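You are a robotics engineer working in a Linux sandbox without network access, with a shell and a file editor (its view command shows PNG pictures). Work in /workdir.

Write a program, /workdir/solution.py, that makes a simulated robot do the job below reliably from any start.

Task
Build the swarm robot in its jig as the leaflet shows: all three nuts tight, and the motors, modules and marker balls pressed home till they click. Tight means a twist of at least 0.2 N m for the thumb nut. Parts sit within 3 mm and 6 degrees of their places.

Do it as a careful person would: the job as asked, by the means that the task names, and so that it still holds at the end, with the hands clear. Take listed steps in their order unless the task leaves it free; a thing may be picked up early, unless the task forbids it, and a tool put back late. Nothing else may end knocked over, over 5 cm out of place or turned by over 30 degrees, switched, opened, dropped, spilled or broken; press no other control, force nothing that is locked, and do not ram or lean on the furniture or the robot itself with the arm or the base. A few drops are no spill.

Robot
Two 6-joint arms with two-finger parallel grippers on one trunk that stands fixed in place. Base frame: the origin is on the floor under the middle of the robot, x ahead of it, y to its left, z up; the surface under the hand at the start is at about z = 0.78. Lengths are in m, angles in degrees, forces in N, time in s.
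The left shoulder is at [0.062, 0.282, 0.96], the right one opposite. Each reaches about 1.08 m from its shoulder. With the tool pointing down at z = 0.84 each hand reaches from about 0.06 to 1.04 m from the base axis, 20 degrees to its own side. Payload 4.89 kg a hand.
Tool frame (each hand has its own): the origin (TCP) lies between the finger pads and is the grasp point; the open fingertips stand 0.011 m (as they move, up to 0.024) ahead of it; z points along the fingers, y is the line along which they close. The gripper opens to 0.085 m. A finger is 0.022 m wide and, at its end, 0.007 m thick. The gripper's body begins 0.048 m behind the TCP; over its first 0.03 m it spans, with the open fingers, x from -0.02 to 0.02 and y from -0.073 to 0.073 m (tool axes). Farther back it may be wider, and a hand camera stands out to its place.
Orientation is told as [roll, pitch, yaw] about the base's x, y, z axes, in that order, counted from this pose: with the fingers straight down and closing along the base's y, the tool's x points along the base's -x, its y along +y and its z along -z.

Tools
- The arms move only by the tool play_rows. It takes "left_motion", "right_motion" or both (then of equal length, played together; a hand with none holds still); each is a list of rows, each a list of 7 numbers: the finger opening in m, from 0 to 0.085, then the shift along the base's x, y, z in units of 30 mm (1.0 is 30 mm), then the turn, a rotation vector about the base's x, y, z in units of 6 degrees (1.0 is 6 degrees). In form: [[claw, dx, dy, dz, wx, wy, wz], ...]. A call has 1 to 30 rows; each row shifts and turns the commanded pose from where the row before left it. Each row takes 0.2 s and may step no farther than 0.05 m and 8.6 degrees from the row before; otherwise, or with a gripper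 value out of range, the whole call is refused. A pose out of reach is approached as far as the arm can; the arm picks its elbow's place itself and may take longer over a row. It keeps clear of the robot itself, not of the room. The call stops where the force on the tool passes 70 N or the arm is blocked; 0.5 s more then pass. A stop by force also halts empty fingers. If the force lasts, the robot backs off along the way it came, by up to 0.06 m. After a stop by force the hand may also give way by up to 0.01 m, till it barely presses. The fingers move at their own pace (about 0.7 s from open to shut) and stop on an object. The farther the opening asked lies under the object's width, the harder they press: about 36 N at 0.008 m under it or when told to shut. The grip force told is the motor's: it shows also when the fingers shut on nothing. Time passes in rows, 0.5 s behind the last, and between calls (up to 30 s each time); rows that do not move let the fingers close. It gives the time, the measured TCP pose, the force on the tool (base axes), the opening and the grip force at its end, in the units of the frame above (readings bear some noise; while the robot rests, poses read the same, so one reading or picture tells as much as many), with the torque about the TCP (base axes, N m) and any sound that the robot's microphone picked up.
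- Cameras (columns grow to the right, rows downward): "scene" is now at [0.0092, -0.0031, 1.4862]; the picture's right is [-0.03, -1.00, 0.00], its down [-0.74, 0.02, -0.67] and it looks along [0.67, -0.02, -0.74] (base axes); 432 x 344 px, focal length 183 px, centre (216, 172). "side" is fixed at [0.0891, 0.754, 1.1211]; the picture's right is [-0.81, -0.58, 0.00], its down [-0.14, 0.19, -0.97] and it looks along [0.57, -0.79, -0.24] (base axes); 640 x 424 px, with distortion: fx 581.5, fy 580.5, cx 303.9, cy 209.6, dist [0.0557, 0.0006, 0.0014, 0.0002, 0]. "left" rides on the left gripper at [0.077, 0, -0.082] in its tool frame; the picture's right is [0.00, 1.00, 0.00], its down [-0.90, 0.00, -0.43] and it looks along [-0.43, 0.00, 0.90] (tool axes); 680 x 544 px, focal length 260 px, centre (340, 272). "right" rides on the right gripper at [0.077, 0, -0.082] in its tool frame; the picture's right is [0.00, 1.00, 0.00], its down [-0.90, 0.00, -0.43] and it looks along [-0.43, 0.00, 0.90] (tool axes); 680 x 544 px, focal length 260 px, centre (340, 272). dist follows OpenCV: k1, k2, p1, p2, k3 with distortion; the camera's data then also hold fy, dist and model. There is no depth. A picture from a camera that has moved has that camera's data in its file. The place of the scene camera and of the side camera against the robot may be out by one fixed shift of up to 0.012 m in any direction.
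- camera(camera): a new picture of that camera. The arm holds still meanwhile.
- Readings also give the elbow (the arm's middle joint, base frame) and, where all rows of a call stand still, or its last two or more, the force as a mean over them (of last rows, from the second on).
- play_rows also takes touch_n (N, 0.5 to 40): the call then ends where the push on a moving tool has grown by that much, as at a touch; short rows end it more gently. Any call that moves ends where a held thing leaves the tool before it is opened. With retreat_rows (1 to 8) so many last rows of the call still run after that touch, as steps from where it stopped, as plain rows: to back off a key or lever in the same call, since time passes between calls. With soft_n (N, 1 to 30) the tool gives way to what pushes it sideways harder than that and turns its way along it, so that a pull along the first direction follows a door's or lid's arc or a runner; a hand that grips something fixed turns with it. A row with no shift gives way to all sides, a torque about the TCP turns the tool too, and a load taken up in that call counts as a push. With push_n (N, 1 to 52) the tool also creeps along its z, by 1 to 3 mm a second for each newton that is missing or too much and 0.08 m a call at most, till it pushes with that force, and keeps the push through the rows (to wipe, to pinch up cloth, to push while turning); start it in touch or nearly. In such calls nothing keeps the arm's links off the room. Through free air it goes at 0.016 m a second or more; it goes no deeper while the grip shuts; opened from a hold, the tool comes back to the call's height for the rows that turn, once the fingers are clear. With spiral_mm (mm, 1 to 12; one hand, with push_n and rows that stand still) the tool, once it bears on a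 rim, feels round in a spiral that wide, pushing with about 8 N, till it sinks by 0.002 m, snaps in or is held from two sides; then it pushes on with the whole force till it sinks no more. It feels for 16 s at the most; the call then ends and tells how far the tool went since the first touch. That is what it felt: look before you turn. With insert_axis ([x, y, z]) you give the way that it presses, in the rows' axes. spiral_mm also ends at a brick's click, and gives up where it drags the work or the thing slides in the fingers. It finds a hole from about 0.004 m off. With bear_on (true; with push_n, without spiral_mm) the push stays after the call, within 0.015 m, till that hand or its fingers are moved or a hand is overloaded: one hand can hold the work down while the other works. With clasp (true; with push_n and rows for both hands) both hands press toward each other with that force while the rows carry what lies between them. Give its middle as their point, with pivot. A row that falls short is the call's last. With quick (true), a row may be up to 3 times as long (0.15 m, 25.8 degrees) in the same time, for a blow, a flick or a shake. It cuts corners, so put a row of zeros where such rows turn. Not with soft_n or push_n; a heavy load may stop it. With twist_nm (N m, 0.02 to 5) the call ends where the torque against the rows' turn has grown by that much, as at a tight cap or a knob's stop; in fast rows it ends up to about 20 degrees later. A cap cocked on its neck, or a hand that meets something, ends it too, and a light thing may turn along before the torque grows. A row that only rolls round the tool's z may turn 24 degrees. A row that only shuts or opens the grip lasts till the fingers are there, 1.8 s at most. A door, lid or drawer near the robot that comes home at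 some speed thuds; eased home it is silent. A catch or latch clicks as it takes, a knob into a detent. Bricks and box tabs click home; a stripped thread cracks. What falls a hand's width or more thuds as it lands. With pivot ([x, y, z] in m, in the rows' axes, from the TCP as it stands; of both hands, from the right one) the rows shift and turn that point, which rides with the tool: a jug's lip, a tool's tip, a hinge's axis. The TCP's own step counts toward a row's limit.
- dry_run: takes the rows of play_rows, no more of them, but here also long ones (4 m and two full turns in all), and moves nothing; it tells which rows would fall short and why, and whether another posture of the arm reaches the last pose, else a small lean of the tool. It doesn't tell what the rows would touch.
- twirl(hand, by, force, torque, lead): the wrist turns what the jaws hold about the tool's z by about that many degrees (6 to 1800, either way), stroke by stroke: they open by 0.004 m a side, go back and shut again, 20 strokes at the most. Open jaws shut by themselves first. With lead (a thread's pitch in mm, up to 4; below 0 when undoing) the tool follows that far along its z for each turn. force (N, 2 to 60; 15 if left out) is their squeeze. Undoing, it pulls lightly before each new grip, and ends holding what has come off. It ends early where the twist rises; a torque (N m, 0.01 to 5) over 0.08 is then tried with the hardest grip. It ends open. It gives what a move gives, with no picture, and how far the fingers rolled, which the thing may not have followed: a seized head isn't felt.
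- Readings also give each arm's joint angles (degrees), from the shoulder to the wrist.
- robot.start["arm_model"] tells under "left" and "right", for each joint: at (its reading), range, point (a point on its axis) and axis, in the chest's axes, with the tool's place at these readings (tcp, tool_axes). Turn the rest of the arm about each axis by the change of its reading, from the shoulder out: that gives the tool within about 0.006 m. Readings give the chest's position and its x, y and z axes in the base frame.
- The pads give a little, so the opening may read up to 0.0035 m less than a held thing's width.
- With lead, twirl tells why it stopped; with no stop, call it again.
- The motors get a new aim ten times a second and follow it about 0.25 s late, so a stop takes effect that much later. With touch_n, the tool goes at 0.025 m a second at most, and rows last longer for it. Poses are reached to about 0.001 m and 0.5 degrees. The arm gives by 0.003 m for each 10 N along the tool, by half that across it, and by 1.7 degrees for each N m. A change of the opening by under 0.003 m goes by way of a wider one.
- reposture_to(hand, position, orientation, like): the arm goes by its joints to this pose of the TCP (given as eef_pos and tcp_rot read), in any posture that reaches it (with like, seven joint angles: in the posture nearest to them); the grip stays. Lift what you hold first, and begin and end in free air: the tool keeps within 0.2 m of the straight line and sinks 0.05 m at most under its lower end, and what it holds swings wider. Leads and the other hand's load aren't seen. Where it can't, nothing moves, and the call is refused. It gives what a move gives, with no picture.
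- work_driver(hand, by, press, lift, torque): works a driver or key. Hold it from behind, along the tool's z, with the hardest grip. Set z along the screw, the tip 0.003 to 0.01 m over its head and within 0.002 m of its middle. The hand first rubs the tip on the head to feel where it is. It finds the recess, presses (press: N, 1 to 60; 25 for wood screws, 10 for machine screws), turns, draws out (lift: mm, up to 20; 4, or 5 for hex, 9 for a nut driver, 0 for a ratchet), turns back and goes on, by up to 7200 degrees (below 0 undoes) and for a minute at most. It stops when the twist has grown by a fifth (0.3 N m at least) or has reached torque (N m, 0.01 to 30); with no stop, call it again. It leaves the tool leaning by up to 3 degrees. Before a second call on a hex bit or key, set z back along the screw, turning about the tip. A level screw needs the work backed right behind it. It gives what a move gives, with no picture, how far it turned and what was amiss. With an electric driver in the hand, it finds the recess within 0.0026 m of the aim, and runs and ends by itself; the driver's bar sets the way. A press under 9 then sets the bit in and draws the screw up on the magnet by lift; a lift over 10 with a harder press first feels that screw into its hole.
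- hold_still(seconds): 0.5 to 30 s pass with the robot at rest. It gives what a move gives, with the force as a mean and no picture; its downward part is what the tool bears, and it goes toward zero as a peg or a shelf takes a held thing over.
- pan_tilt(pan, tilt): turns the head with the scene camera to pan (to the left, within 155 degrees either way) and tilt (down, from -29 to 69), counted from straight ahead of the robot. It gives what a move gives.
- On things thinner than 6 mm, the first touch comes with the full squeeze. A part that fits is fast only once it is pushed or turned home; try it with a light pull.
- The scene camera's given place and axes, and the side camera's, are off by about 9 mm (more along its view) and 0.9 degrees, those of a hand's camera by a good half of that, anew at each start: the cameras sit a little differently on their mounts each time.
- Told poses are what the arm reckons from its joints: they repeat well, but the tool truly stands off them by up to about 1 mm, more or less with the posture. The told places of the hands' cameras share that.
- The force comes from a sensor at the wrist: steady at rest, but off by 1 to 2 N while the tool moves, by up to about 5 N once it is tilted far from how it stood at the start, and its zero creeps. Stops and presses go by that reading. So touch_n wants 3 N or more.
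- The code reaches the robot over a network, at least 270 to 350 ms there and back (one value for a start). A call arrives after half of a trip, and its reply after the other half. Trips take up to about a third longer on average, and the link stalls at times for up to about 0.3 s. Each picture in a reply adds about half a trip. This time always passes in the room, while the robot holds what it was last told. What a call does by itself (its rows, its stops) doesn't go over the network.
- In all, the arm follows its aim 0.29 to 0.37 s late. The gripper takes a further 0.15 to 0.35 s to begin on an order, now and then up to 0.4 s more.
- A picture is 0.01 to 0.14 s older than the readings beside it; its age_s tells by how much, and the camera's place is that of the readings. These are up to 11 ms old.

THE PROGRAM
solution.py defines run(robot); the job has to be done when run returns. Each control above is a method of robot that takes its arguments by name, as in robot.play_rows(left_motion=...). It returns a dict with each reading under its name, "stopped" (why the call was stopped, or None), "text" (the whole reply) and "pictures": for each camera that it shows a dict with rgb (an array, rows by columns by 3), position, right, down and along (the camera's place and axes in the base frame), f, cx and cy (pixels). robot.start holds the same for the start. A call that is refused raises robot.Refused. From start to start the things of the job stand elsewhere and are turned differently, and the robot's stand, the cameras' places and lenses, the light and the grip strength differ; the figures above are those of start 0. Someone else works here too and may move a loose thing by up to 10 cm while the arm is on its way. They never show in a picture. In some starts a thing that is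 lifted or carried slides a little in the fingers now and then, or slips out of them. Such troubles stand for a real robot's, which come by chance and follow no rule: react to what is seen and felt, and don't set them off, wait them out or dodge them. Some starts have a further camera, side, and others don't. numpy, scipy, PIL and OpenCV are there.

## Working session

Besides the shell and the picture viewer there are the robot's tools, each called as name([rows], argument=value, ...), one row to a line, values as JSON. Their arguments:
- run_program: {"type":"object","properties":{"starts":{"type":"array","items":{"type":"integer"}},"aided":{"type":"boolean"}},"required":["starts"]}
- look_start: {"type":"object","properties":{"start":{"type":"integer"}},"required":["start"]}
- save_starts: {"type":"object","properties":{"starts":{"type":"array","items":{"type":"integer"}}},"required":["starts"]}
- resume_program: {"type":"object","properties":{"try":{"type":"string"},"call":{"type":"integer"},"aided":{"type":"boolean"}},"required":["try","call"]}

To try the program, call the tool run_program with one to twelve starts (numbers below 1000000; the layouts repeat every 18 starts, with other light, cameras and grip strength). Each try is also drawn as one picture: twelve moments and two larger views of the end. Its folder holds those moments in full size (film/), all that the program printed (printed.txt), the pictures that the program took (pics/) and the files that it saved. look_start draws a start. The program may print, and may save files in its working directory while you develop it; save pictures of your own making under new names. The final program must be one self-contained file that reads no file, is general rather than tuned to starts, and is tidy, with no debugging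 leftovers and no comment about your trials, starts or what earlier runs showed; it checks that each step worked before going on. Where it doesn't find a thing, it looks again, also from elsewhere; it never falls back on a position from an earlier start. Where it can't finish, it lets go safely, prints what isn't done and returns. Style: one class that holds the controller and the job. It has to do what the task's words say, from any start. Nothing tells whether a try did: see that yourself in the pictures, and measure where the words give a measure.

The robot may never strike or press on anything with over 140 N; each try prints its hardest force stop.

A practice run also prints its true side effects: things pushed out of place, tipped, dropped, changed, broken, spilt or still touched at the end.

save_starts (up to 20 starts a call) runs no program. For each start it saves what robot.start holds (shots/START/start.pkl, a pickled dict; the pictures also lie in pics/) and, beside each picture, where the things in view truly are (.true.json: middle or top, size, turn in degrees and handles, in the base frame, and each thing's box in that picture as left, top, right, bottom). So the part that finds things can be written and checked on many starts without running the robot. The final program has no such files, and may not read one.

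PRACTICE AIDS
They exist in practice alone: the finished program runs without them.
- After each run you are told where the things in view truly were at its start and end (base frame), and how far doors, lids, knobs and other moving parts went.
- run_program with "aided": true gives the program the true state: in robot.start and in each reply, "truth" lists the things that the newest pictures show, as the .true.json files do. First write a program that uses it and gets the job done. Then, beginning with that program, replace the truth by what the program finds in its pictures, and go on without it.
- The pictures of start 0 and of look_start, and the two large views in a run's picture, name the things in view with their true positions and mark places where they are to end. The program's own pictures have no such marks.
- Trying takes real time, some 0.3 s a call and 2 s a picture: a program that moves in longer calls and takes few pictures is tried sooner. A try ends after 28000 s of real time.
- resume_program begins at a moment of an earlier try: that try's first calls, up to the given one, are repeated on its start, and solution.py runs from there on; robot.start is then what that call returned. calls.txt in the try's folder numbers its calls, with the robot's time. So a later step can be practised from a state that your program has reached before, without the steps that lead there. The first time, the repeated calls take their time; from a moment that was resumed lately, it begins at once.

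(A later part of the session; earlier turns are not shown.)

```bash
cd /workdir && ls dev dev/src runs && wc -l dev/src/*.py
```

```text
dev:
aid.py
base.py
build.sh
bumps.py
cal0.py
collect.py
data.py
e1.py
e2.py
e3.py
ed.py
fake.py
g1.py
g2.py
g3.py
g4.py
geo.py
lg.sh
logw.py
mont.py
notwirl.py
shape.py
sol.py
src
stock
t.py
t10.py
t11.py
t12.py
t13.py
t14.py
t15.py
t16.py
t17.py
t18.py
t19.py
t2.py
t20.py
t21.py
t3.py
t4.py
t5.py
t6.py
t7.py
t8.py
t9.py
util.py
v1.py

dev/src:
00_head.py
10_geometry.py
20_kit.py
30_arm.py
40_pictures.py
50_fitting.py
60_motion.py
70_finding.py
80_handling.py

runs:
002_start0
004_start0
004_start12
004_start14
004_start2
005_start0
005_start14
005_start2
006_start13
007_start18
007_start20
007_start23
008_start21
008_start22
008_start25
008_start26
008_start27
008_start29
008_start30
008_start32
008_start33
010_start0
010_start14
010_start20
011_start0
011_start12
011_start13
011_start14
011_start15
011_start20
011_start4
011_start5
011_start9
   22 dev/src/00_head.py
  109 dev/src/10_geometry.py
  119 dev/src/20_kit.py
   81 dev/src/30_arm.py
  103 dev/src/40_pictures.py
  196 dev/src/50_fitting.py
  224 dev/src/60_motion.py
  246 dev/src/70_finding.py
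  341 dev/src/80_handling.py
 1441 total
```

```bash
cd /workdir && cat dev/src/00_head.py dev/src/10_geometry.py dev/src/20_kit.py dev/src/30_arm.py
```

```text
"""Builds the swarm robot in its jig, step by step as the leaflet shows.

Lengths are in mm and angles in degrees, and poses are 4 x 4 matrices; metres
appear only where the robot is spoken to. Everything is found with the hand
cameras, by fitting solid models of the kit's parts to their pictures.
"""
import contextlib
import functools
import itertools
import operator
from types import SimpleNamespace as Record

import cv2
import numpy as np
from numpy.linalg import inv, norm
from scipy.optimize import least_squares
from scipy.spatial import ConvexHull
from scipy.spatial.distance import cdist
from scipy.spatial.transform import Rotation

cv2.setNumThreads(1)


# ---------------------------------------------------------------- geometry

UP = np.array([0.0, 0.0, 1.0])
FINGERS_DOWN = np.diag([-1.0, 1.0, -1.0, 1.0])


def shift(x=0.0, y=0.0, z=0.0):
    pose = np.eye(4)
    pose[:3, 3] = x, y, z
    return pose


def turn(x=0.0, y=0.0, z=0.0):
    """The pose that turns by this rotation vector."""
    pose = np.eye(4)
    pose[:3, :3] = cv2.Rodrigues(np.radians([x, y, z]))[0]
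    return pose


def place(pose, points):
    return np.asarray(points, float) @ pose[:3, :3].T + pose[:3, 3]


def moved_to(pose, position):
    pose = pose.copy()
    pose[:3, 3] = position
    return pose


def unit(vectors):
    return vectors / np.maximum(norm(vectors, axis=-1, keepdims=True), 1e-12)


def angle(a, b):
    return np.degrees(np.arccos(np.clip(unit(a) @ unit(b), -1, 1)))


def swing(a, b):
    """The shortest rotation vector that takes direction a to direction b."""
    return unit(np.cross(a, b)) * angle(a, b)


def tilt(pose):
    return angle(pose[:3, 2], UP)


def heading(vector):
    return np.degrees(np.arctan2(vector[1], vector[0]))


def wrapped(degrees):
    return (degrees + 180) % 360 - 180


def step_between(a, b):
    """The shift and the rotation vector, in base axes, from pose a to pose b."""
    return b[:3, 3] - a[:3, 3], Rotation.from_matrix(b[:3, :3] @ a[:3, :3].T).as_rotvec(degrees=True)


def distance(a, b):
    return norm(a[:3, 3] - b[:3, 3])


def directions(count):
    """Unit vectors spread evenly over the sphere."""
    z = (np.arange(count) + 0.5) / count * 2 - 1
    around = np.arange(count) * np.pi * (3 - np.sqrt(5))
    return np.c_[np.sqrt(1 - z * z) * np.cos(around), np.sqrt(1 - z * z) * np.sin(around), z]


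def solid(colour, *point_sets):
    """The convex solid that spans these points."""
    points = np.concatenate(point_sets)
    return Record(colour=colour, points=points, planes=np.unique(ConvexHull(points).equations.round(5), axis=0))


def box(centre, size, rounding=0.0):
    corners = np.array(list(itertools.product((-1, 1), repeat=3)))
    bulge = unit(np.array(list(itertools.product((0.0, 1.0), repeat=3))[1:])) if rounding else np.zeros((1, 3))
    return (centre + corners[:, None] * (np.array(size) / 2 + rounding * (bulge - 1))).reshape(-1, 3)


def cylinder(diameter, low, high, at=(0, 0), sides=24):
    around = np.arange(sides) * 2 * np.pi / sides
    ring = np.array(at) + diameter / 2 * np.c_[np.cos(around), np.sin(around)]
    return np.concatenate([np.c_[ring, np.full(sides, z)] for z in (low, high)])


def wheel(diameter, low, high):
    """A cylinder along x."""
    return cylinder(diameter, low, high, sides=32)[:, [2, 0, 1]]


def box_surface(low, high, spacing):
    """Points that cover the faces of a box."""
    axes = [np.linspace(a, b, int(np.ceil(abs(b - a) / spacing)) + 1) for a, b in zip(low, high)]
    points = np.stack(np.meshgrid(*axes), -1).reshape(-1, 3)
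    return points[(np.isclose(points, low) | np.isclose(points, high)).any(1)]



def surface(block, spacing):
    """Points that cover the faces of a solid."""
    low, high = block.points.min(0), block.points.max(0)
    middle = (low + high) / 2
    spokes = box_surface(low, high, spacing) - middle
    overshoot = spokes @ block.planes[:, :3].T / -(block.planes @ (*middle, 1))
    return middle + spokes / overshoot.max(1, keepdims=True)


# ---------------------------------------------------------------- the kit
# The frames of the jig and of the chassis lie on the table, under the middle of the
# chassis; the board's lies in the middle of its upper face. A loose part's z points
# up once it is fitted, and its first solid is the one that it is recognised by.

STUDS = np.array([(62.0, 50.0), (62.0, -50.0), (-62.0, 0.0)])
POSTS = ((68, 0, 26), (-62, 52, 20), (-62, -52, 32))
CORNERS = tuple(itertools.product((-1, 1), repeat=2))
MAT_TOP, PLATE_TOP, STUD_TOP = 9.0, 25.0, 73.0
BOARD_AT_REST = shift(0, -185, 21.3)
BOARD_FITTED = 63.4
THREAD_LENGTH, THREAD_PITCH = 6.0, 1.0

MAT = [solid("mat", box((0, 0, MAT_TOP / 2), (260, 800, MAT_TOP)))]
FIXTURES = [
    *(solid("black", box((x * 75.5, y * 59, 17.7), (24.5, 25, 17.4))) for x, y in CORNERS),
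    *(solid("black", box((75, y, 15), (18, 40, 12))) for y in (215, -345)),
    *(solid("black", box((x, y, 13), (17, 31.5, 8))) for x, y in ((-60, 345), (-75, -360))),
    *(solid("black", box((x, -185, 14), (8, 104, 10))) for x in (-35, 35)),
    *(solid("steel", cylinder(4.5, MAT_TOP, 19.5, (0, y), 8)) for y in (150, 210, 270)),
    *(solid("steel", cylinder(3, MAT_TOP, 13.5, at, 8)) for at in ((0, -300), (0, -360), (-75, -300))),
]
CHASSIS = [
    solid("orange", *(cylinder(15.8, 21.5, PLATE_TOP, (x * 72, y * 56), 16) for x, y in CORNERS)),
    solid("red", box((-22, 36.7, 28.6), (26.6, 51, 7.2))),
    solid("blue", box((-22, -36.7, 28.6), (26.6, 51, 7.2))),
    solid("orange", box((33, 0, 27.8), (40.4, 79.6, 5.6))),
    *(solid("steel", cylinder(5.8, PLATE_TOP, STUD_TOP - 2, at, 12), cylinder(3.5, PLATE_TOP, STUD_TOP - 0.4, at, 12))
      for at in STUDS),
]
BOARD = [
    solid("board", box((0, 0, -0.15), (155.8, 123.6, 0.3))),
    solid("steel", box((8, 0, 10), (25.9, 25.9, 20))),
    solid("purple", box((0, 42, 4), (12.8, 25.7, 8))),
    solid("yellow", box((0, -42, 4), (12.8, 25.7, 8))),
    *(solid("black", cylinder(7.9, 0, top, (x, y), 12)) for x, y, top in POSTS),
    *(solid("steel", cylinder(4, top, top + 5.8, (x, y), 8)) for x, y, top in POSTS),
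    *(solid("yellow", cylinder(15, 0, 0.1, at)) for at in STUDS),
]
BATTERY = [solid("lime", box((0, -11.3, 10), (71.6, 11.2, 2.4), 1)), solid("black", box((0, 0, 0), (71.8, 33.8, 22), 3))]
SPACER = [solid("steel", cylinder(14, -17.3, 17.3), cylinder(12.6, -18, 18)),
          solid("black", cylinder(7.1, 18, 18.1, sides=16)), solid("black", cylinder(7.1, -18.1, -18, sides=16))]
NUT = [solid("brass", cylinder(25.4, -4.5, 4.5, sides=32)), solid("brass", cylinder(13, -8.7, -4.5)),
       solid("black", cylinder(7.2, 4.5, 4.6, sides=16)), solid("black", cylinder(6.8, -8.8, -8.7, sides=16))]
BALL = [solid("grey", 9.5 * directions(150)), solid("black", cylinder(13, -16.5, -6))]
LEAFLET_LEAN, LEAFLET_WIDTH = turn(y=29.7), 420
LEAFLET = [solid("paper", box((x / 2 + 97, 0, x * 0.88 + 9), (200 - x, LEAFLET_WIDTH + 10, x * 1.76 + 18)))
           for x in range(0, 145, 5)]


def motor(colour):
    return [solid(colour, box((0, 0, 0), (23.8, 19.8, 19.8), 1)), solid("steel", box((-20.5, 0, 0), (17, 19, 19), 3)),
            solid("black", box((-30.6, 0, 0), (2.4, 19.5, 19.5))),
            solid("black", wheel(44, 24.5, 31.5), wheel(41, 23, 33)),
            solid(colour, wheel(32, 22.7, 23)), solid(colour, wheel(32, 33, 33.3))]


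def module(colour):
    return [solid(colour, box((0, 0, 0), (23.8, 12.8, 21.9), 1)), solid("brass", box((0, 0, -14), (17.5, 5, 6)))]


def spun(attitude, step, through=360):
    """The attitude, turned about the vertical in steps."""
    return [turn(z=yaw) @ attitude for yaw in range(0, through, step)]


def kind_of(name, solids, rests, hold, widths, entry, spins=(0,), flips=(0,), fastening=None):
    """A kind of part.

    rests: the attitudes in which it may be found lying; it is put down in the first.
    hold, widths: the point that the pads must cover, and its width for each yaw of the grip.
    entry: how far it goes down from where it meets its seat.
    spins, flips: the turns about its z and its x that make no difference to it.
    """
    cover = np.concatenate([surface(block, 2.5) for block in solids])
    return Record(name=name, solids=solids, rests=rests, hold=hold, widths=widths, entry=entry, spins=spins,
                  flips=flips, fastening=fastening, cover=cover, radius=norm(cover, axis=1).max(), standoff=0)


def by_its_wheel(kind):
    """A motor as it is taken by the rim of its wheel, to be laid on its next side."""
    return changed(kind, hold=(28, 0, 0), widths={90: 10, 270: 10}, standoff=21, rests=[kind.rests[0] @ turn(x=90)])


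UPRIGHT = np.eye(4)
ALL_ROUND = range(0, 360, 15)
MOTOR_RESTS = spun(turn(y=-12), 15) + spun(turn(y=90), 30, 90)
BATTERY_RESTS = spun(UPRIGHT, 10) + spun(turn(x=90), 15) + spun(turn(x=-90), 15)
MODULE_RESTS = spun(UPRIGHT, 20, 180) + spun(turn(y=90), 20) + spun(turn(x=90), 20) + spun(turn(x=180), 20, 180)
NUT_RESTS = [UPRIGHT, turn(x=180)] + spun(turn(y=20), 45) + spun(turn(y=42), 45) + spun(turn(y=90), 30)
KINDS = {kind.name: kind for kind in (
    kind_of("circuit board", BOARD, spun(UPRIGHT, 5), (8, 0, 11), {0: 26, 180: 26}, 12),
    *(kind_of(f"{colour} motor", motor(colour), MOTOR_RESTS, (-2, 0, 5), {0: 20, 180: 20}, 6,
              flips=(0, 90, 180, 270), fastening="click") for colour in ("red", "blue")),
    kind_of("battery", BATTERY, BATTERY_RESTS, (0, 0, 4), {0: 34, 180: 34}, 5),
    *(kind_of(name, module(colour), MODULE_RESTS, (0, 0, 1), {0: 13, 90: 24, 180: 13, 270: 24}, 6, (0, 180),
              fastening="click") for name, colour in (("radio module", "purple"), ("sensor module", "yellow"))),
    kind_of("thumb nut", NUT, NUT_RESTS, (0, 0, 1.5), dict.fromkeys(ALL_ROUND, 25), 10, ALL_ROUND,
            fastening="thread"),
    kind_of("marker ball", BALL, [UPRIGHT] + spun(turn(y=80), 30), (0, 0, -1), dict.fromkeys(ALL_ROUND, 19), 6,
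            ALL_ROUND, fastening="click"),
    kind_of("spacer", SPACER, [UPRIGHT] + spun(turn(y=90), 15, 180), (0, 0, 8), dict.fromkeys(ALL_ROUND, 14), 48,
            ALL_ROUND, flips=(0, 180)),
)}

# The leaflet's steps: which part goes on what, and where.
STEPS = [Record(kind=KINDS[name], base=base, pose=pose) for name, base, pose in (
    ("red motor", "chassis", shift(-22, 46.6, 36) @ turn(z=90)),
    ("blue motor", "chassis", shift(-22, -46.6, 36) @ turn(z=-90)),
    ("battery", "chassis", shift(33, 0, 36.5) @ turn(z=-90)),
    *(("spacer", "chassis", shift(x, y, 43)) for x, y in STUDS),
    ("circuit board", "chassis", shift(z=BOARD_FITTED)),
    *(("thumb nut", "chassis", shift(x, y, BOARD_FITTED + 8.6)) for x, y in STUDS),
    ("radio module", "board", shift(0, 42, 18.8) @ turn(z=90)),
    ("sensor module", "board", shift(0, -42, 18.8) @ turn(z=90)),
    *(("marker ball", "board", shift(x, y, top + 16.8)) for x, y, top in POSTS),
)]

# ---------------------------------------------------------------- arm and gripper

HANDS = ("left", "right")
WIDE_OPEN = 85.0
LENS = np.array([76.9, 0.0, -81.45])
ROW_TURN = 8.0


def other(hand):
    return HANDS[1 - HANDS.index(hand)]


def fingertip(opening):
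    """How far the fingertips stand ahead of the TCP at this opening."""
    return np.interp(opening, (20, 35, 50, 65, 75, 85), (24.2, 23.1, 21.1, 18.0, 15.0, 11.2))


def gripper_boxes(opening):
    """Boxes (low corner, high corner) in the tool frame round the fingers, and round the rest of the gripper."""
    half, tip = opening / 2, fingertip(opening)
    fingers, body = [], [((-42, -55, -150), (42, 55, -78)), ((40, -26, -125), (108, 26, -68)),
                         ((-20, -66, -80), (20, 66, tip - 60))]
    for side in (-1, 1):
        fingers += [((-11, side * half, tip - 18), (11, side * (half + 7.5), tip)),
                    ((-11, side * half, tip - 38), (11, side * (half + 14), tip - 18))]
        body.append(((-19, side * half, tip - 62), (19, side * (half + 32), tip - 38)))
    return fingers, body


@functools.lru_cache(maxsize=32)
def gripper_points(opening):
    """Points that cover the fingers closely, and the rest of the gripper coarsely."""
    return [np.concatenate([box_surface(low, high, spacing) for low, high in boxes])
            for boxes, spacing in zip(gripper_boxes(opening), (3, 10))]


def arm_from(model, chest):
    """The main measures of an arm, from the joints that the robot tells."""
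    joint = (np.array(model["point"]) + chest) * 1000
    across, forward = np.array(model["axis"][1]), unit(np.array(model["axis"][5]))
    upper, fore = (norm(np.cross(joint[b] - joint[a], across)) for a, b in ((1, 3), (3, 4)))
    tcp = (np.array(model["tcp"]) + chest) * 1000
    return Record(base=joint[0], side=(joint[5] - joint[0]) @ across, span=upper + fore,
                  link=abs((joint[6] - joint[5]) @ forward), hand=norm(np.cross(tcp - joint[5], forward)))


def posture(arm, pose):
    """How the arm stands with its tool at this pose."""
    x, y, z, position = pose[:3].T
    wrist = position - arm.hand * z
    bearing = heading(wrist - arm.base) - np.degrees(np.arcsin(arm.side / max(norm((wrist - arm.base)[:2]), 200)))
    across = turn(z=bearing)[:3, 1]
    forward = unit(np.cross(z, across))
    knee = wrist - arm.link * forward
    forearm_end = knee - arm.side * across
    return Record(bearing=bearing, roll=heading([-x @ forward, -y @ forward]), bend=angle(z, across),
                  slack=arm.span - norm(forearm_end - arm.base),
                  joints=np.array([wrist + 70 * z, wrist, wrist - 40 * z, knee, forearm_end]))


def in_reach(arm, stance, slack):
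    """Whether the arm can stand so with some slack to spare, and without going far over to the other arm's side."""
    crossing = -np.sign(arm.base[1]) * stance.joints[:, 1]
    return (slack < stance.slack < arm.span - 190 and abs(stance.roll) < 165 and 25 < stance.bend < 155
            and crossing.max() < 240)


def path_between(arm, start, goal, step, step_turn):
    """Poses from start to goal; the wrist rolls the way that keeps it off its end stop."""
    ends = []
    for pose in (start, goal):
        lean = swing(-UP, pose[:3, 2])
        stance = posture(arm, pose)
        about = stance.bearing + stance.roll
        yaw = about + wrapped(heading((turn(*-lean) @ pose @ FINGERS_DOWN)[:3, 0]) - about)
        ends.append(np.r_[pose[:3, 3], lean, yaw])
    change = ends[1] - ends[0]
    count = int(np.ceil(max(norm(change[:3]) / step, norm(change[3:]) / step_turn, 1)))
    return [shift(*at[:3]) @ turn(*at[3:6]) @ turn(z=at[6]) @ FINGERS_DOWN for at in np.linspace(*ends, count + 1)]
```

```bash
cd /workdir && cat dev/src/40_pictures.py dev/src/50_fitting.py
```

```text
# ---------------------------------------------------------------- pictures


def view_from(picture):
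    """A picture with the pose and the lens of its camera, and a mask of what the gripper leaves clear."""
    pose = shift(*np.asarray(picture["position"]) * 1000)
    pose[:3, :3] = Rotation.from_matrix(np.c_[picture["right"], picture["down"], picture["along"]]).as_matrix()
    rgb = np.ascontiguousarray(picture["rgb"], np.uint8)
    return Record(rgb=rgb, pose=pose, f=picture["f"], centre=np.array([picture["cx"], picture["cy"]]) - 0.5,
                  clear=np.ones(rgb.shape[:2], np.uint8), gain=np.ones(3, np.float32))


def changed(record, **fields):
    return Record(**{**vars(record), **fields})


def project(view, points):
    local = (np.asarray(points, float) - view.pose[:3, 3]) @ view.pose[:3, :3]
    return view.centre + view.f * local[..., :2] / np.maximum(local[..., 2:], 1.0)


def sample(image, pixels, how=cv2.INTER_LINEAR):
    """The image at a row or a grid of pixels; zero outside it."""
    grid = np.clip(pixels, -9, 9999).astype(np.float32)
    return cv2.remap(image, grid, None, how) if grid.ndim == 3 else cv2.remap(image, grid[None], None, how)[0]


def plane_grid(frame, half_x, half_y, step):
    """A grid of points in the xy plane of a frame."""
    x, y = np.meshgrid(np.arange(-half_x, half_x + step / 2, step), np.arange(-half_y, half_y + step / 2, step),
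                       indexing="ij")
    return place(frame, np.stack([x, y, np.zeros_like(x)], -1))


def paint(image, pixels, value):
    outline = cv2.convexHull(np.clip(pixels * 8, -1e5, 1e5).round().astype(np.int32))
    cv2.fillConvexPoly(image, outline, value, shift=3)


def ring_likeness(view, centre, reach, step):
    """How much each point of a level grid round the centre looks like one of the board's gold rings."""
    radius = norm(plane_grid(np.eye(4), 10, 10, step), axis=-1)
    ring = cv2.GaussianBlur(np.select([radius < 4, radius < 7.5], [-0.4, 1.0]).astype(np.float32), (0, 0), 0.6 / step)
    red = sample(view.rgb, project(view, plane_grid(shift(*centre), reach + 10, reach + 10, step)), cv2.INTER_CUBIC)
    match = cv2.matchTemplate(red[..., 0].astype(np.float32), ring, cv2.TM_CCOEFF_NORMED)
    points = plane_grid(shift(*centre), reach, reach, step)
    clear = cv2.erode(view.clear, np.ones((25, 25), np.uint8), borderValue=0)
    return points, np.clip(match, 0, 1) * sample(clear, project(view, points))


def find_rings(view, board, reach, yaws):
    """The board's pose as one picture shows it, and the pixel of each ring that is seen well."""
    points, match = ring_likeness(view, board[:3, 3], reach + 85, 1.0)
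    match = cv2.blur(cv2.dilate(match ** 2, np.ones((7, 7), np.uint8)), (5, 5))
    best = 0.0
    for turned in [turn(z=heading(board[:3, 0]) + yaw) for yaw in yaws]:
        corners = (STUDS @ turned[:2, :2].T).round().astype(int) + 85
        total = sum(match[i:i + 2 * reach + 1, j:j + 2 * reach + 1] for i, j in corners)
        i, j = np.unravel_index(total.argmax(), total.shape)
        if total[i, j] > best:
            best, board = total[i, j], moved_to(turned, points[i + 85, j + 85])
    rings = {}
    for number, at in enumerate(STUDS):
        points, match = ring_likeness(view, place(board, (*at, 0)), 7, 0.25)
        if match.max() > 0.72:
            weight = np.clip(match - match.max() + 0.03, 0, None)
            rings[number] = project(view, np.tensordot(weight, points, 2) / weight.sum(dtype=float))
    return board, rings


def solve_mount(sightings, board):
    """How a hand camera really sits, and where the board is, from its rings as seen from several sides."""
    def poses(x):
        return shift(*x[:3]) @ turn(*x[3:6]), board @ shift(*x[6:9]) @ turn(*x[9:])

    def misfit(x):
        mount, pose = poses(x)
        errors = [project(changed(view, pose=view.pose @ mount), place(pose, (*STUDS[number], 0))) - pixel
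                  for view, rings in sightings for number, pixel in rings.items()]
        return np.concatenate(errors + [x[:3] * 0.01, x[3:6] * 0.2, x[9:11]])

    result = least_squares(misfit, np.zeros(12), loss="soft_l1", f_scale=0.3)
    return *poses(result.x), np.median(np.abs(result.fun))



def mask_gripper(view, tool, opening):
    fingers, body = gripper_boxes(opening)
    for low, high in fingers + body[2:]:
        points = place(tool, box_surface(low, high, 20))
        paint(view.clear, project(view, points[place(inv(view.pose), points)[:, 2] > 15]), 0)
    view.clear = cv2.erode(view.clear, np.ones((7, 7), np.uint8), borderValue=0)


def white_balance(rgb):
    """Gains that take the colour cast out of a picture whose surroundings are mostly grey."""
    pixels = rgb[(rgb.min(2) > 30) & (rgb.max(2) < 245)].astype(np.float32)
    return np.median(pixels[:, 1:2] / pixels, axis=0)


def burnt_share(rgb):
    return (np.asarray(rgb).min(2) > 250).mean()

# ---------------------------------------------------------------- fitting models to pictures

# Hue, leeway of the hue, and least saturation of the colours that tell parts apart.
HUES = {"red": (357, 12, 0.3), "orange": (20, 12, 0.3), "brass": (46, 14, 0.3), "yellow": (49, 14, 0.3),
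        "lime": (130, 25, 0.3), "board": (138, 25, 0.3), "blue": (214, 20, 0.55), "purple": (266, 22, 0.25)}
SURE, LIKELY, DOUBTFUL = 0.48, 0.37, 0.3
FIXED = 0.001
FIRST = operator.itemgetter(0)


def share_of(colour, rgb):
    """How far each pixel has this colour, from 0 to 1."""
    hue, saturation, value = np.moveaxis(cv2.cvtColor(rgb.astype(np.float32), cv2.COLOR_RGB2HSV), -1, 0)
    middle, leeway, least = HUES[colour]
    return (np.clip(2 - np.abs(wrapped(hue - middle)) / leeway * 1.5, 0, 1)
            * np.clip((saturation * value / (value + 10) - least) / 0.16 + 0.5, 0, 1))


def hidden_by(block, points, eye):
    """Which points a solid hides from the eye."""
    start = points @ block.planes[:, :3].T + block.planes[:, 3] + 0.02
    rate = (eye - points) @ block.planes[:, :3].T + 1e-9
    crossing = -start / rate
    return np.where(rate < 0, crossing, 0).max(1).clip(0) < np.where(rate > 0, crossing, 1).min(1)


def outline(solids, pose, view, spacing):
    """Points along the outlines that a view shows of the solids, with their outward normals.

    Solids without a colour, at the end of the list, only hide the others.
    """
    eye = place(inv(pose), view.pose[:3, 3])
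    points, normals, owners = [], [], []
    for number, block in enumerate(solids):
        if block.colour is None:
            break
        hull = cv2.convexHull(project(view, place(pose, block.points)).astype(np.float32), returnPoints=False)[:, 0]
        corners = block.points[hull]
        sides = np.roll(corners, -1, 0) - corners
        across = np.cross(sides, unit(corners - eye))
        lengths = norm(across, axis=1) + 1e-9
        along = np.arange(min(spacing, lengths.sum()) / 2, lengths.sum(), spacing)
        side = np.searchsorted(lengths.cumsum(), along)
        points.append(corners[side] + sides[side] * (1 + (along - lengths.cumsum()[side]) / lengths[side])[:, None])
        normals.append(unit(across)[side])
        owners.append(np.full(len(side), number))
    points, normals, owners = map(np.concatenate, (points, normals, owners))
    hidden = np.any([hidden_by(block, points, eye) & (owners != n) for n, block in enumerate(solids)], axis=0)
    points = place(pose, points)
    seen = ~hidden & (sample(view.clear, project(view, points), cv2.INTER_NEAREST) > 0)
    return Record(points=points[seen], normals=normals[seen] @ pose[:3, :3].T, owners=owners[seen])


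def outlines(solids, pose, views, spacing):
    """Each view that shows anything of the solids, with their outline in it."""
    pairs = [(view, outline(solids, pose, view, spacing)) for view in views]
    return [(view, line) for view, line in pairs if len(line.points) > 2]


def edges_near(view, line, leeway):
    """How far outside each point of an outline the nearest edge that runs along with it lies, and how distinct it is."""
    pixel = np.median(norm(line.points - view.pose[:3, 3], axis=1)) / view.f
    steps = np.arange(-round(7.5 * leeway / pixel) - 4, round(7.5 * leeway / pixel) + 5) * pixel / 3
    pixels = project(view, line.points[:, None] + steps[:, None] * line.normals[:, None])
    profile = sample(view.rgb, pixels, cv2.INTER_CUBIC).astype(np.float32)
    slope = profile[:, 4:] - profile[:, :-4] + profile[:, 3:-1] - profile[:, 1:-3]
    traits = np.c_[line.points / 3.5, line.normals * 1.3, line.owners * 9]
    neighbours = np.exp(-0.5 * cdist(traits, traits, "sqeuclidean").clip(0, 40), dtype=np.float32)
    neighbours /= neighbours.sum(1, keepdims=True)
    shared, whole = (np.tensordot(neighbours, slope, 1) ** 2).sum(2), neighbours @ (slope ** 2).sum(2)
    peak = (shared >= np.roll(shared, 1, 1)) & (shared >= np.roll(shared, -1, 1))
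    faint = (7 + 0.07 * profile[:, 2:-2].mean(2)) ** 2 + 0.05 * whole.max(1, keepdims=True)
    distinct = peak * shared / (whole + faint)
    best = (distinct * shared ** 0.125 * np.exp(-0.5 * (steps[2:-2] / leeway) ** 2)).argmax(1)
    return steps[2:-2][best], distinct[np.arange(len(best)), best]


def fitted(solids, pose, views, leeways=(3, 2.2, 1.6, 1.2, 0.8, 0.6), freedom=(8, 8, 8, 25, 25, 25), spacing=2.0):
    """The pose, moved until the solids' outlines lie on the pictures' edges.

    `freedom` tells how far off the given pose may be, along and about the base's axes.
    """
    first = pose
    for leeway in leeways:
        stiffness = np.diag(1 / np.square(freedom))
        pull = -stiffness @ np.r_[step_between(first, pose)]
        for view, line in outlines(solids, pose, views, spacing):
            offset, distinct = edges_near(view, line, leeway)
            effect = np.c_[line.normals, np.radians(np.cross(line.points - pose[:3, 3], line.normals))]
            weight = distinct / (1 + (offset / leeway * 2) ** 2) / (2 * leeway) ** 2
            stiffness += effect.T @ (effect * weight[:, None])
            pull += effect.T @ (offset * weight)
        step = np.linalg.solve(stiffness, pull)
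        pose = moved_to(turn(*step[3:]) @ pose, pose[:3, 3] + step[:3])
    return pose


def likeness(solids, pose, views, spacing=1.5):
    """How well the pictures bear out that the solids stand at this pose, from 0 to 1.

    Their outlines must lie on edges, and the first solid must show its hue or, if it has none, a plain surface.
    """
    edges, faces, main = [np.zeros(10)], [np.zeros(1)], solids[0].colour
    for view, line in outlines(solids, pose, views, spacing):
        leeway = 0.3 + distance(pose, view.pose) / view.f * 0.5
        offset, distinct = edges_near(view, line, 2 * leeway)
        edges.append(distinct ** 1.5 * np.exp(-0.5 * (offset / leeway) ** 2))
        depths = np.array([2.0] if main in HUES else [3.0, 5.5])[:, None, None]
        inside = sample(view.rgb, project(view, line.points - depths * line.normals)) * view.gain
        if main in HUES:
            share = share_of(main, inside)[0]
        else:
            shade = np.log(inside.mean(2) + 25)
            share = np.exp(-np.abs(shade - np.roll(shade, 1, 1)).max(0) / 0.06)
        faces.append(share[line.owners == 0])
    return np.concatenate(edges).mean() * min(1.0, 0.2 + 2 * np.concatenate(faces).mean())


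def edge_field(rgb):
    """For each pixel how distinct an edge it is, and the same times the cosine and sine of twice its direction."""
    dx, dy = (cv2.Sobel(rgb, cv2.CV_32F, *order, scale=1 / 8) for order in ((1, 0), (0, 1)))
    xx, yy, xy = (dx * dx).sum(2), (dy * dy).sum(2), (dx * dy).sum(2)
    return np.dstack([xx + yy, xx - yy, 2 * xy]) / (xx + yy + (5 + 0.06 * rgb.mean(2, np.float32)) ** 2)[..., None]


def promise(colour, views, grid):
    """How much the views suggest a thing of this colour at each point; grey things show by their curved edges."""
    total, seen = np.zeros(grid.shape[:2]), 0.5
    for view in views:
        if colour in HUES:
            sign = share_of(colour, view.rgb * view.gain)
        else:
            edges = cv2.GaussianBlur(edge_field(cv2.GaussianBlur(view.rgb, (0, 0), 0.8)), (0, 0), 5)
            sign = edges[..., 0] - norm(edges[..., 1:], axis=2)
        pixels = project(view, grid)
        weight = sample(view.clear, pixels, cv2.INTER_NEAREST) * (250 / norm(grid - view.pose[:3, 3], axis=2)) ** 2
        total, seen = total + sample(sign, pixels) * weight, seen + weight
    return total / seen


def views_of(views, point, count=4):
    """The nearest views that have a point and what is round it in clear sight."""
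    around = point + 8 * np.r_[np.eye(3), -np.eye(3)]
    clear = [view for view in views if sample(view.clear, project(view, around), cv2.INTER_NEAREST).all()]
    return sorted(clear, key=lambda view: norm(view.pose[:3, 3] - point))[:count]


def close_up(view, point, radius):
    """The view from the same place, straight at a point, with one pixel for each millimetre there."""
    sight = place(inv(view.pose), point)
    pose = view.pose @ turn(*swing(UP, sight))
    pixels = project(view, plane_grid(pose @ shift(z=norm(sight)), radius, radius, 1).swapaxes(0, 1))
    return changed(view, pose=pose, f=norm(sight), centre=np.full(2, radius), rgb=sample(view.rgb, pixels),
                   clear=sample(view.clear, pixels, cv2.INTER_NEAREST))


def rough_poses(kind, views, spot, floors, count=4):
    """The resting poses near a spot, on floors of these heights, whose outlines best meet edges and colour."""
    main, views = kind.solids[0], [close_up(view, spot, round(kind.radius) + 30) for view in views]
    for view in views:
        share = share_of(main.colour, view.rgb * view.gain) if main.colour in HUES else view.clear * np.float32(0)
        field = np.dstack([edge_field(view.rgb)[..., 1:], *np.gradient(share)[::-1]]) * view.clear[..., None]
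        view.field = cv2.GaussianBlur(field, (0, 0), 1.0)
    offsets = np.concatenate([plane_grid(shift(z=floor), 14, 14, 2).reshape(-1, 3) for floor in floors])
    ranked = []
    for rest in kind.rests:
        low = shift(*(spot - place(rest, main.points.mean(0)))[:2], -place(rest, kind.cover)[:, 2].min()) @ rest
        total, points = np.zeros(len(offsets)), 1
        for view, line in outlines(kind.solids, shift(*offsets.mean(0)) @ low, views, 3.0):
            x, y = (line.normals @ view.pose[:3, :2]).T
            tinted = -3.0 * (line.owners == 0)
            pixels = project(view, line.points) + ((offsets - offsets.mean(0)) @ view.pose[:3, :2])[:, None]
            expected = np.c_[x * x - y * y, 2 * x * y, x * tinted, y * tinted].astype(np.float32)
            total, points = total + np.tensordot(sample(view.field, pixels), expected, 2), points + len(x)
        ranked.append((total.max() / points ** 0.7, shift(*offsets[total.argmax()]) @ low))
    return [pose for _, pose in sorted(ranked, key=FIRST, reverse=True)[:count]]


def leaflet_pose(views, jig):
    """Where the leaflet's foot is, from how its white border stands out against the table."""
    border = np.array([(0, y, 0, 0, 0, 7) for y in range(-180, 181, 45)]
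                      + [(0, side * LEAFLET_WIDTH / 2, z, 0, -side * 7, 0) for side in (-1, 1) for z in (25, 50, 75, 100)])
    pairs = place(LEAFLET_LEAN, [border[:, :3] + border[:, 3:], border[:, :3] - border[:, 3:]])
    feet = plane_grid(jig @ shift(210), 72, 160, 4).reshape(-1, 3)
    shades = [np.log(cv2.blur(view.rgb, (3, 3)).mean(2, np.float32) + 10) for view in views]
    ranked = []
    for attitude in [moved_to(jig, 0) @ turn(z=yaw) for yaw in range(-24, 25, 3)]:
        total = 0.0
        for view, shade in zip(views, shades):
            inner, outer = project(view, feet[:, None] + place(attitude, pairs)[:, None])
            contrast = np.clip(sample(shade, inner) - sample(shade, outer), -0.3, 0.3)
            total = total + (contrast * sample(view.clear, inner) * sample(view.clear, outer)).sum(1)
        ranked.append((total.max(), moved_to(attitude, feet[total.argmax()])))
    sheet = solid("paper", place(LEAFLET_LEAN, box((0.5, 0, 150), (1, LEAFLET_WIDTH, 300))))
    return fitted([sheet], max(ranked, key=FIRST)[1], views, (5, 3, 2), (8, 8, FIXED, FIXED, FIXED, 5), 6.0)
```

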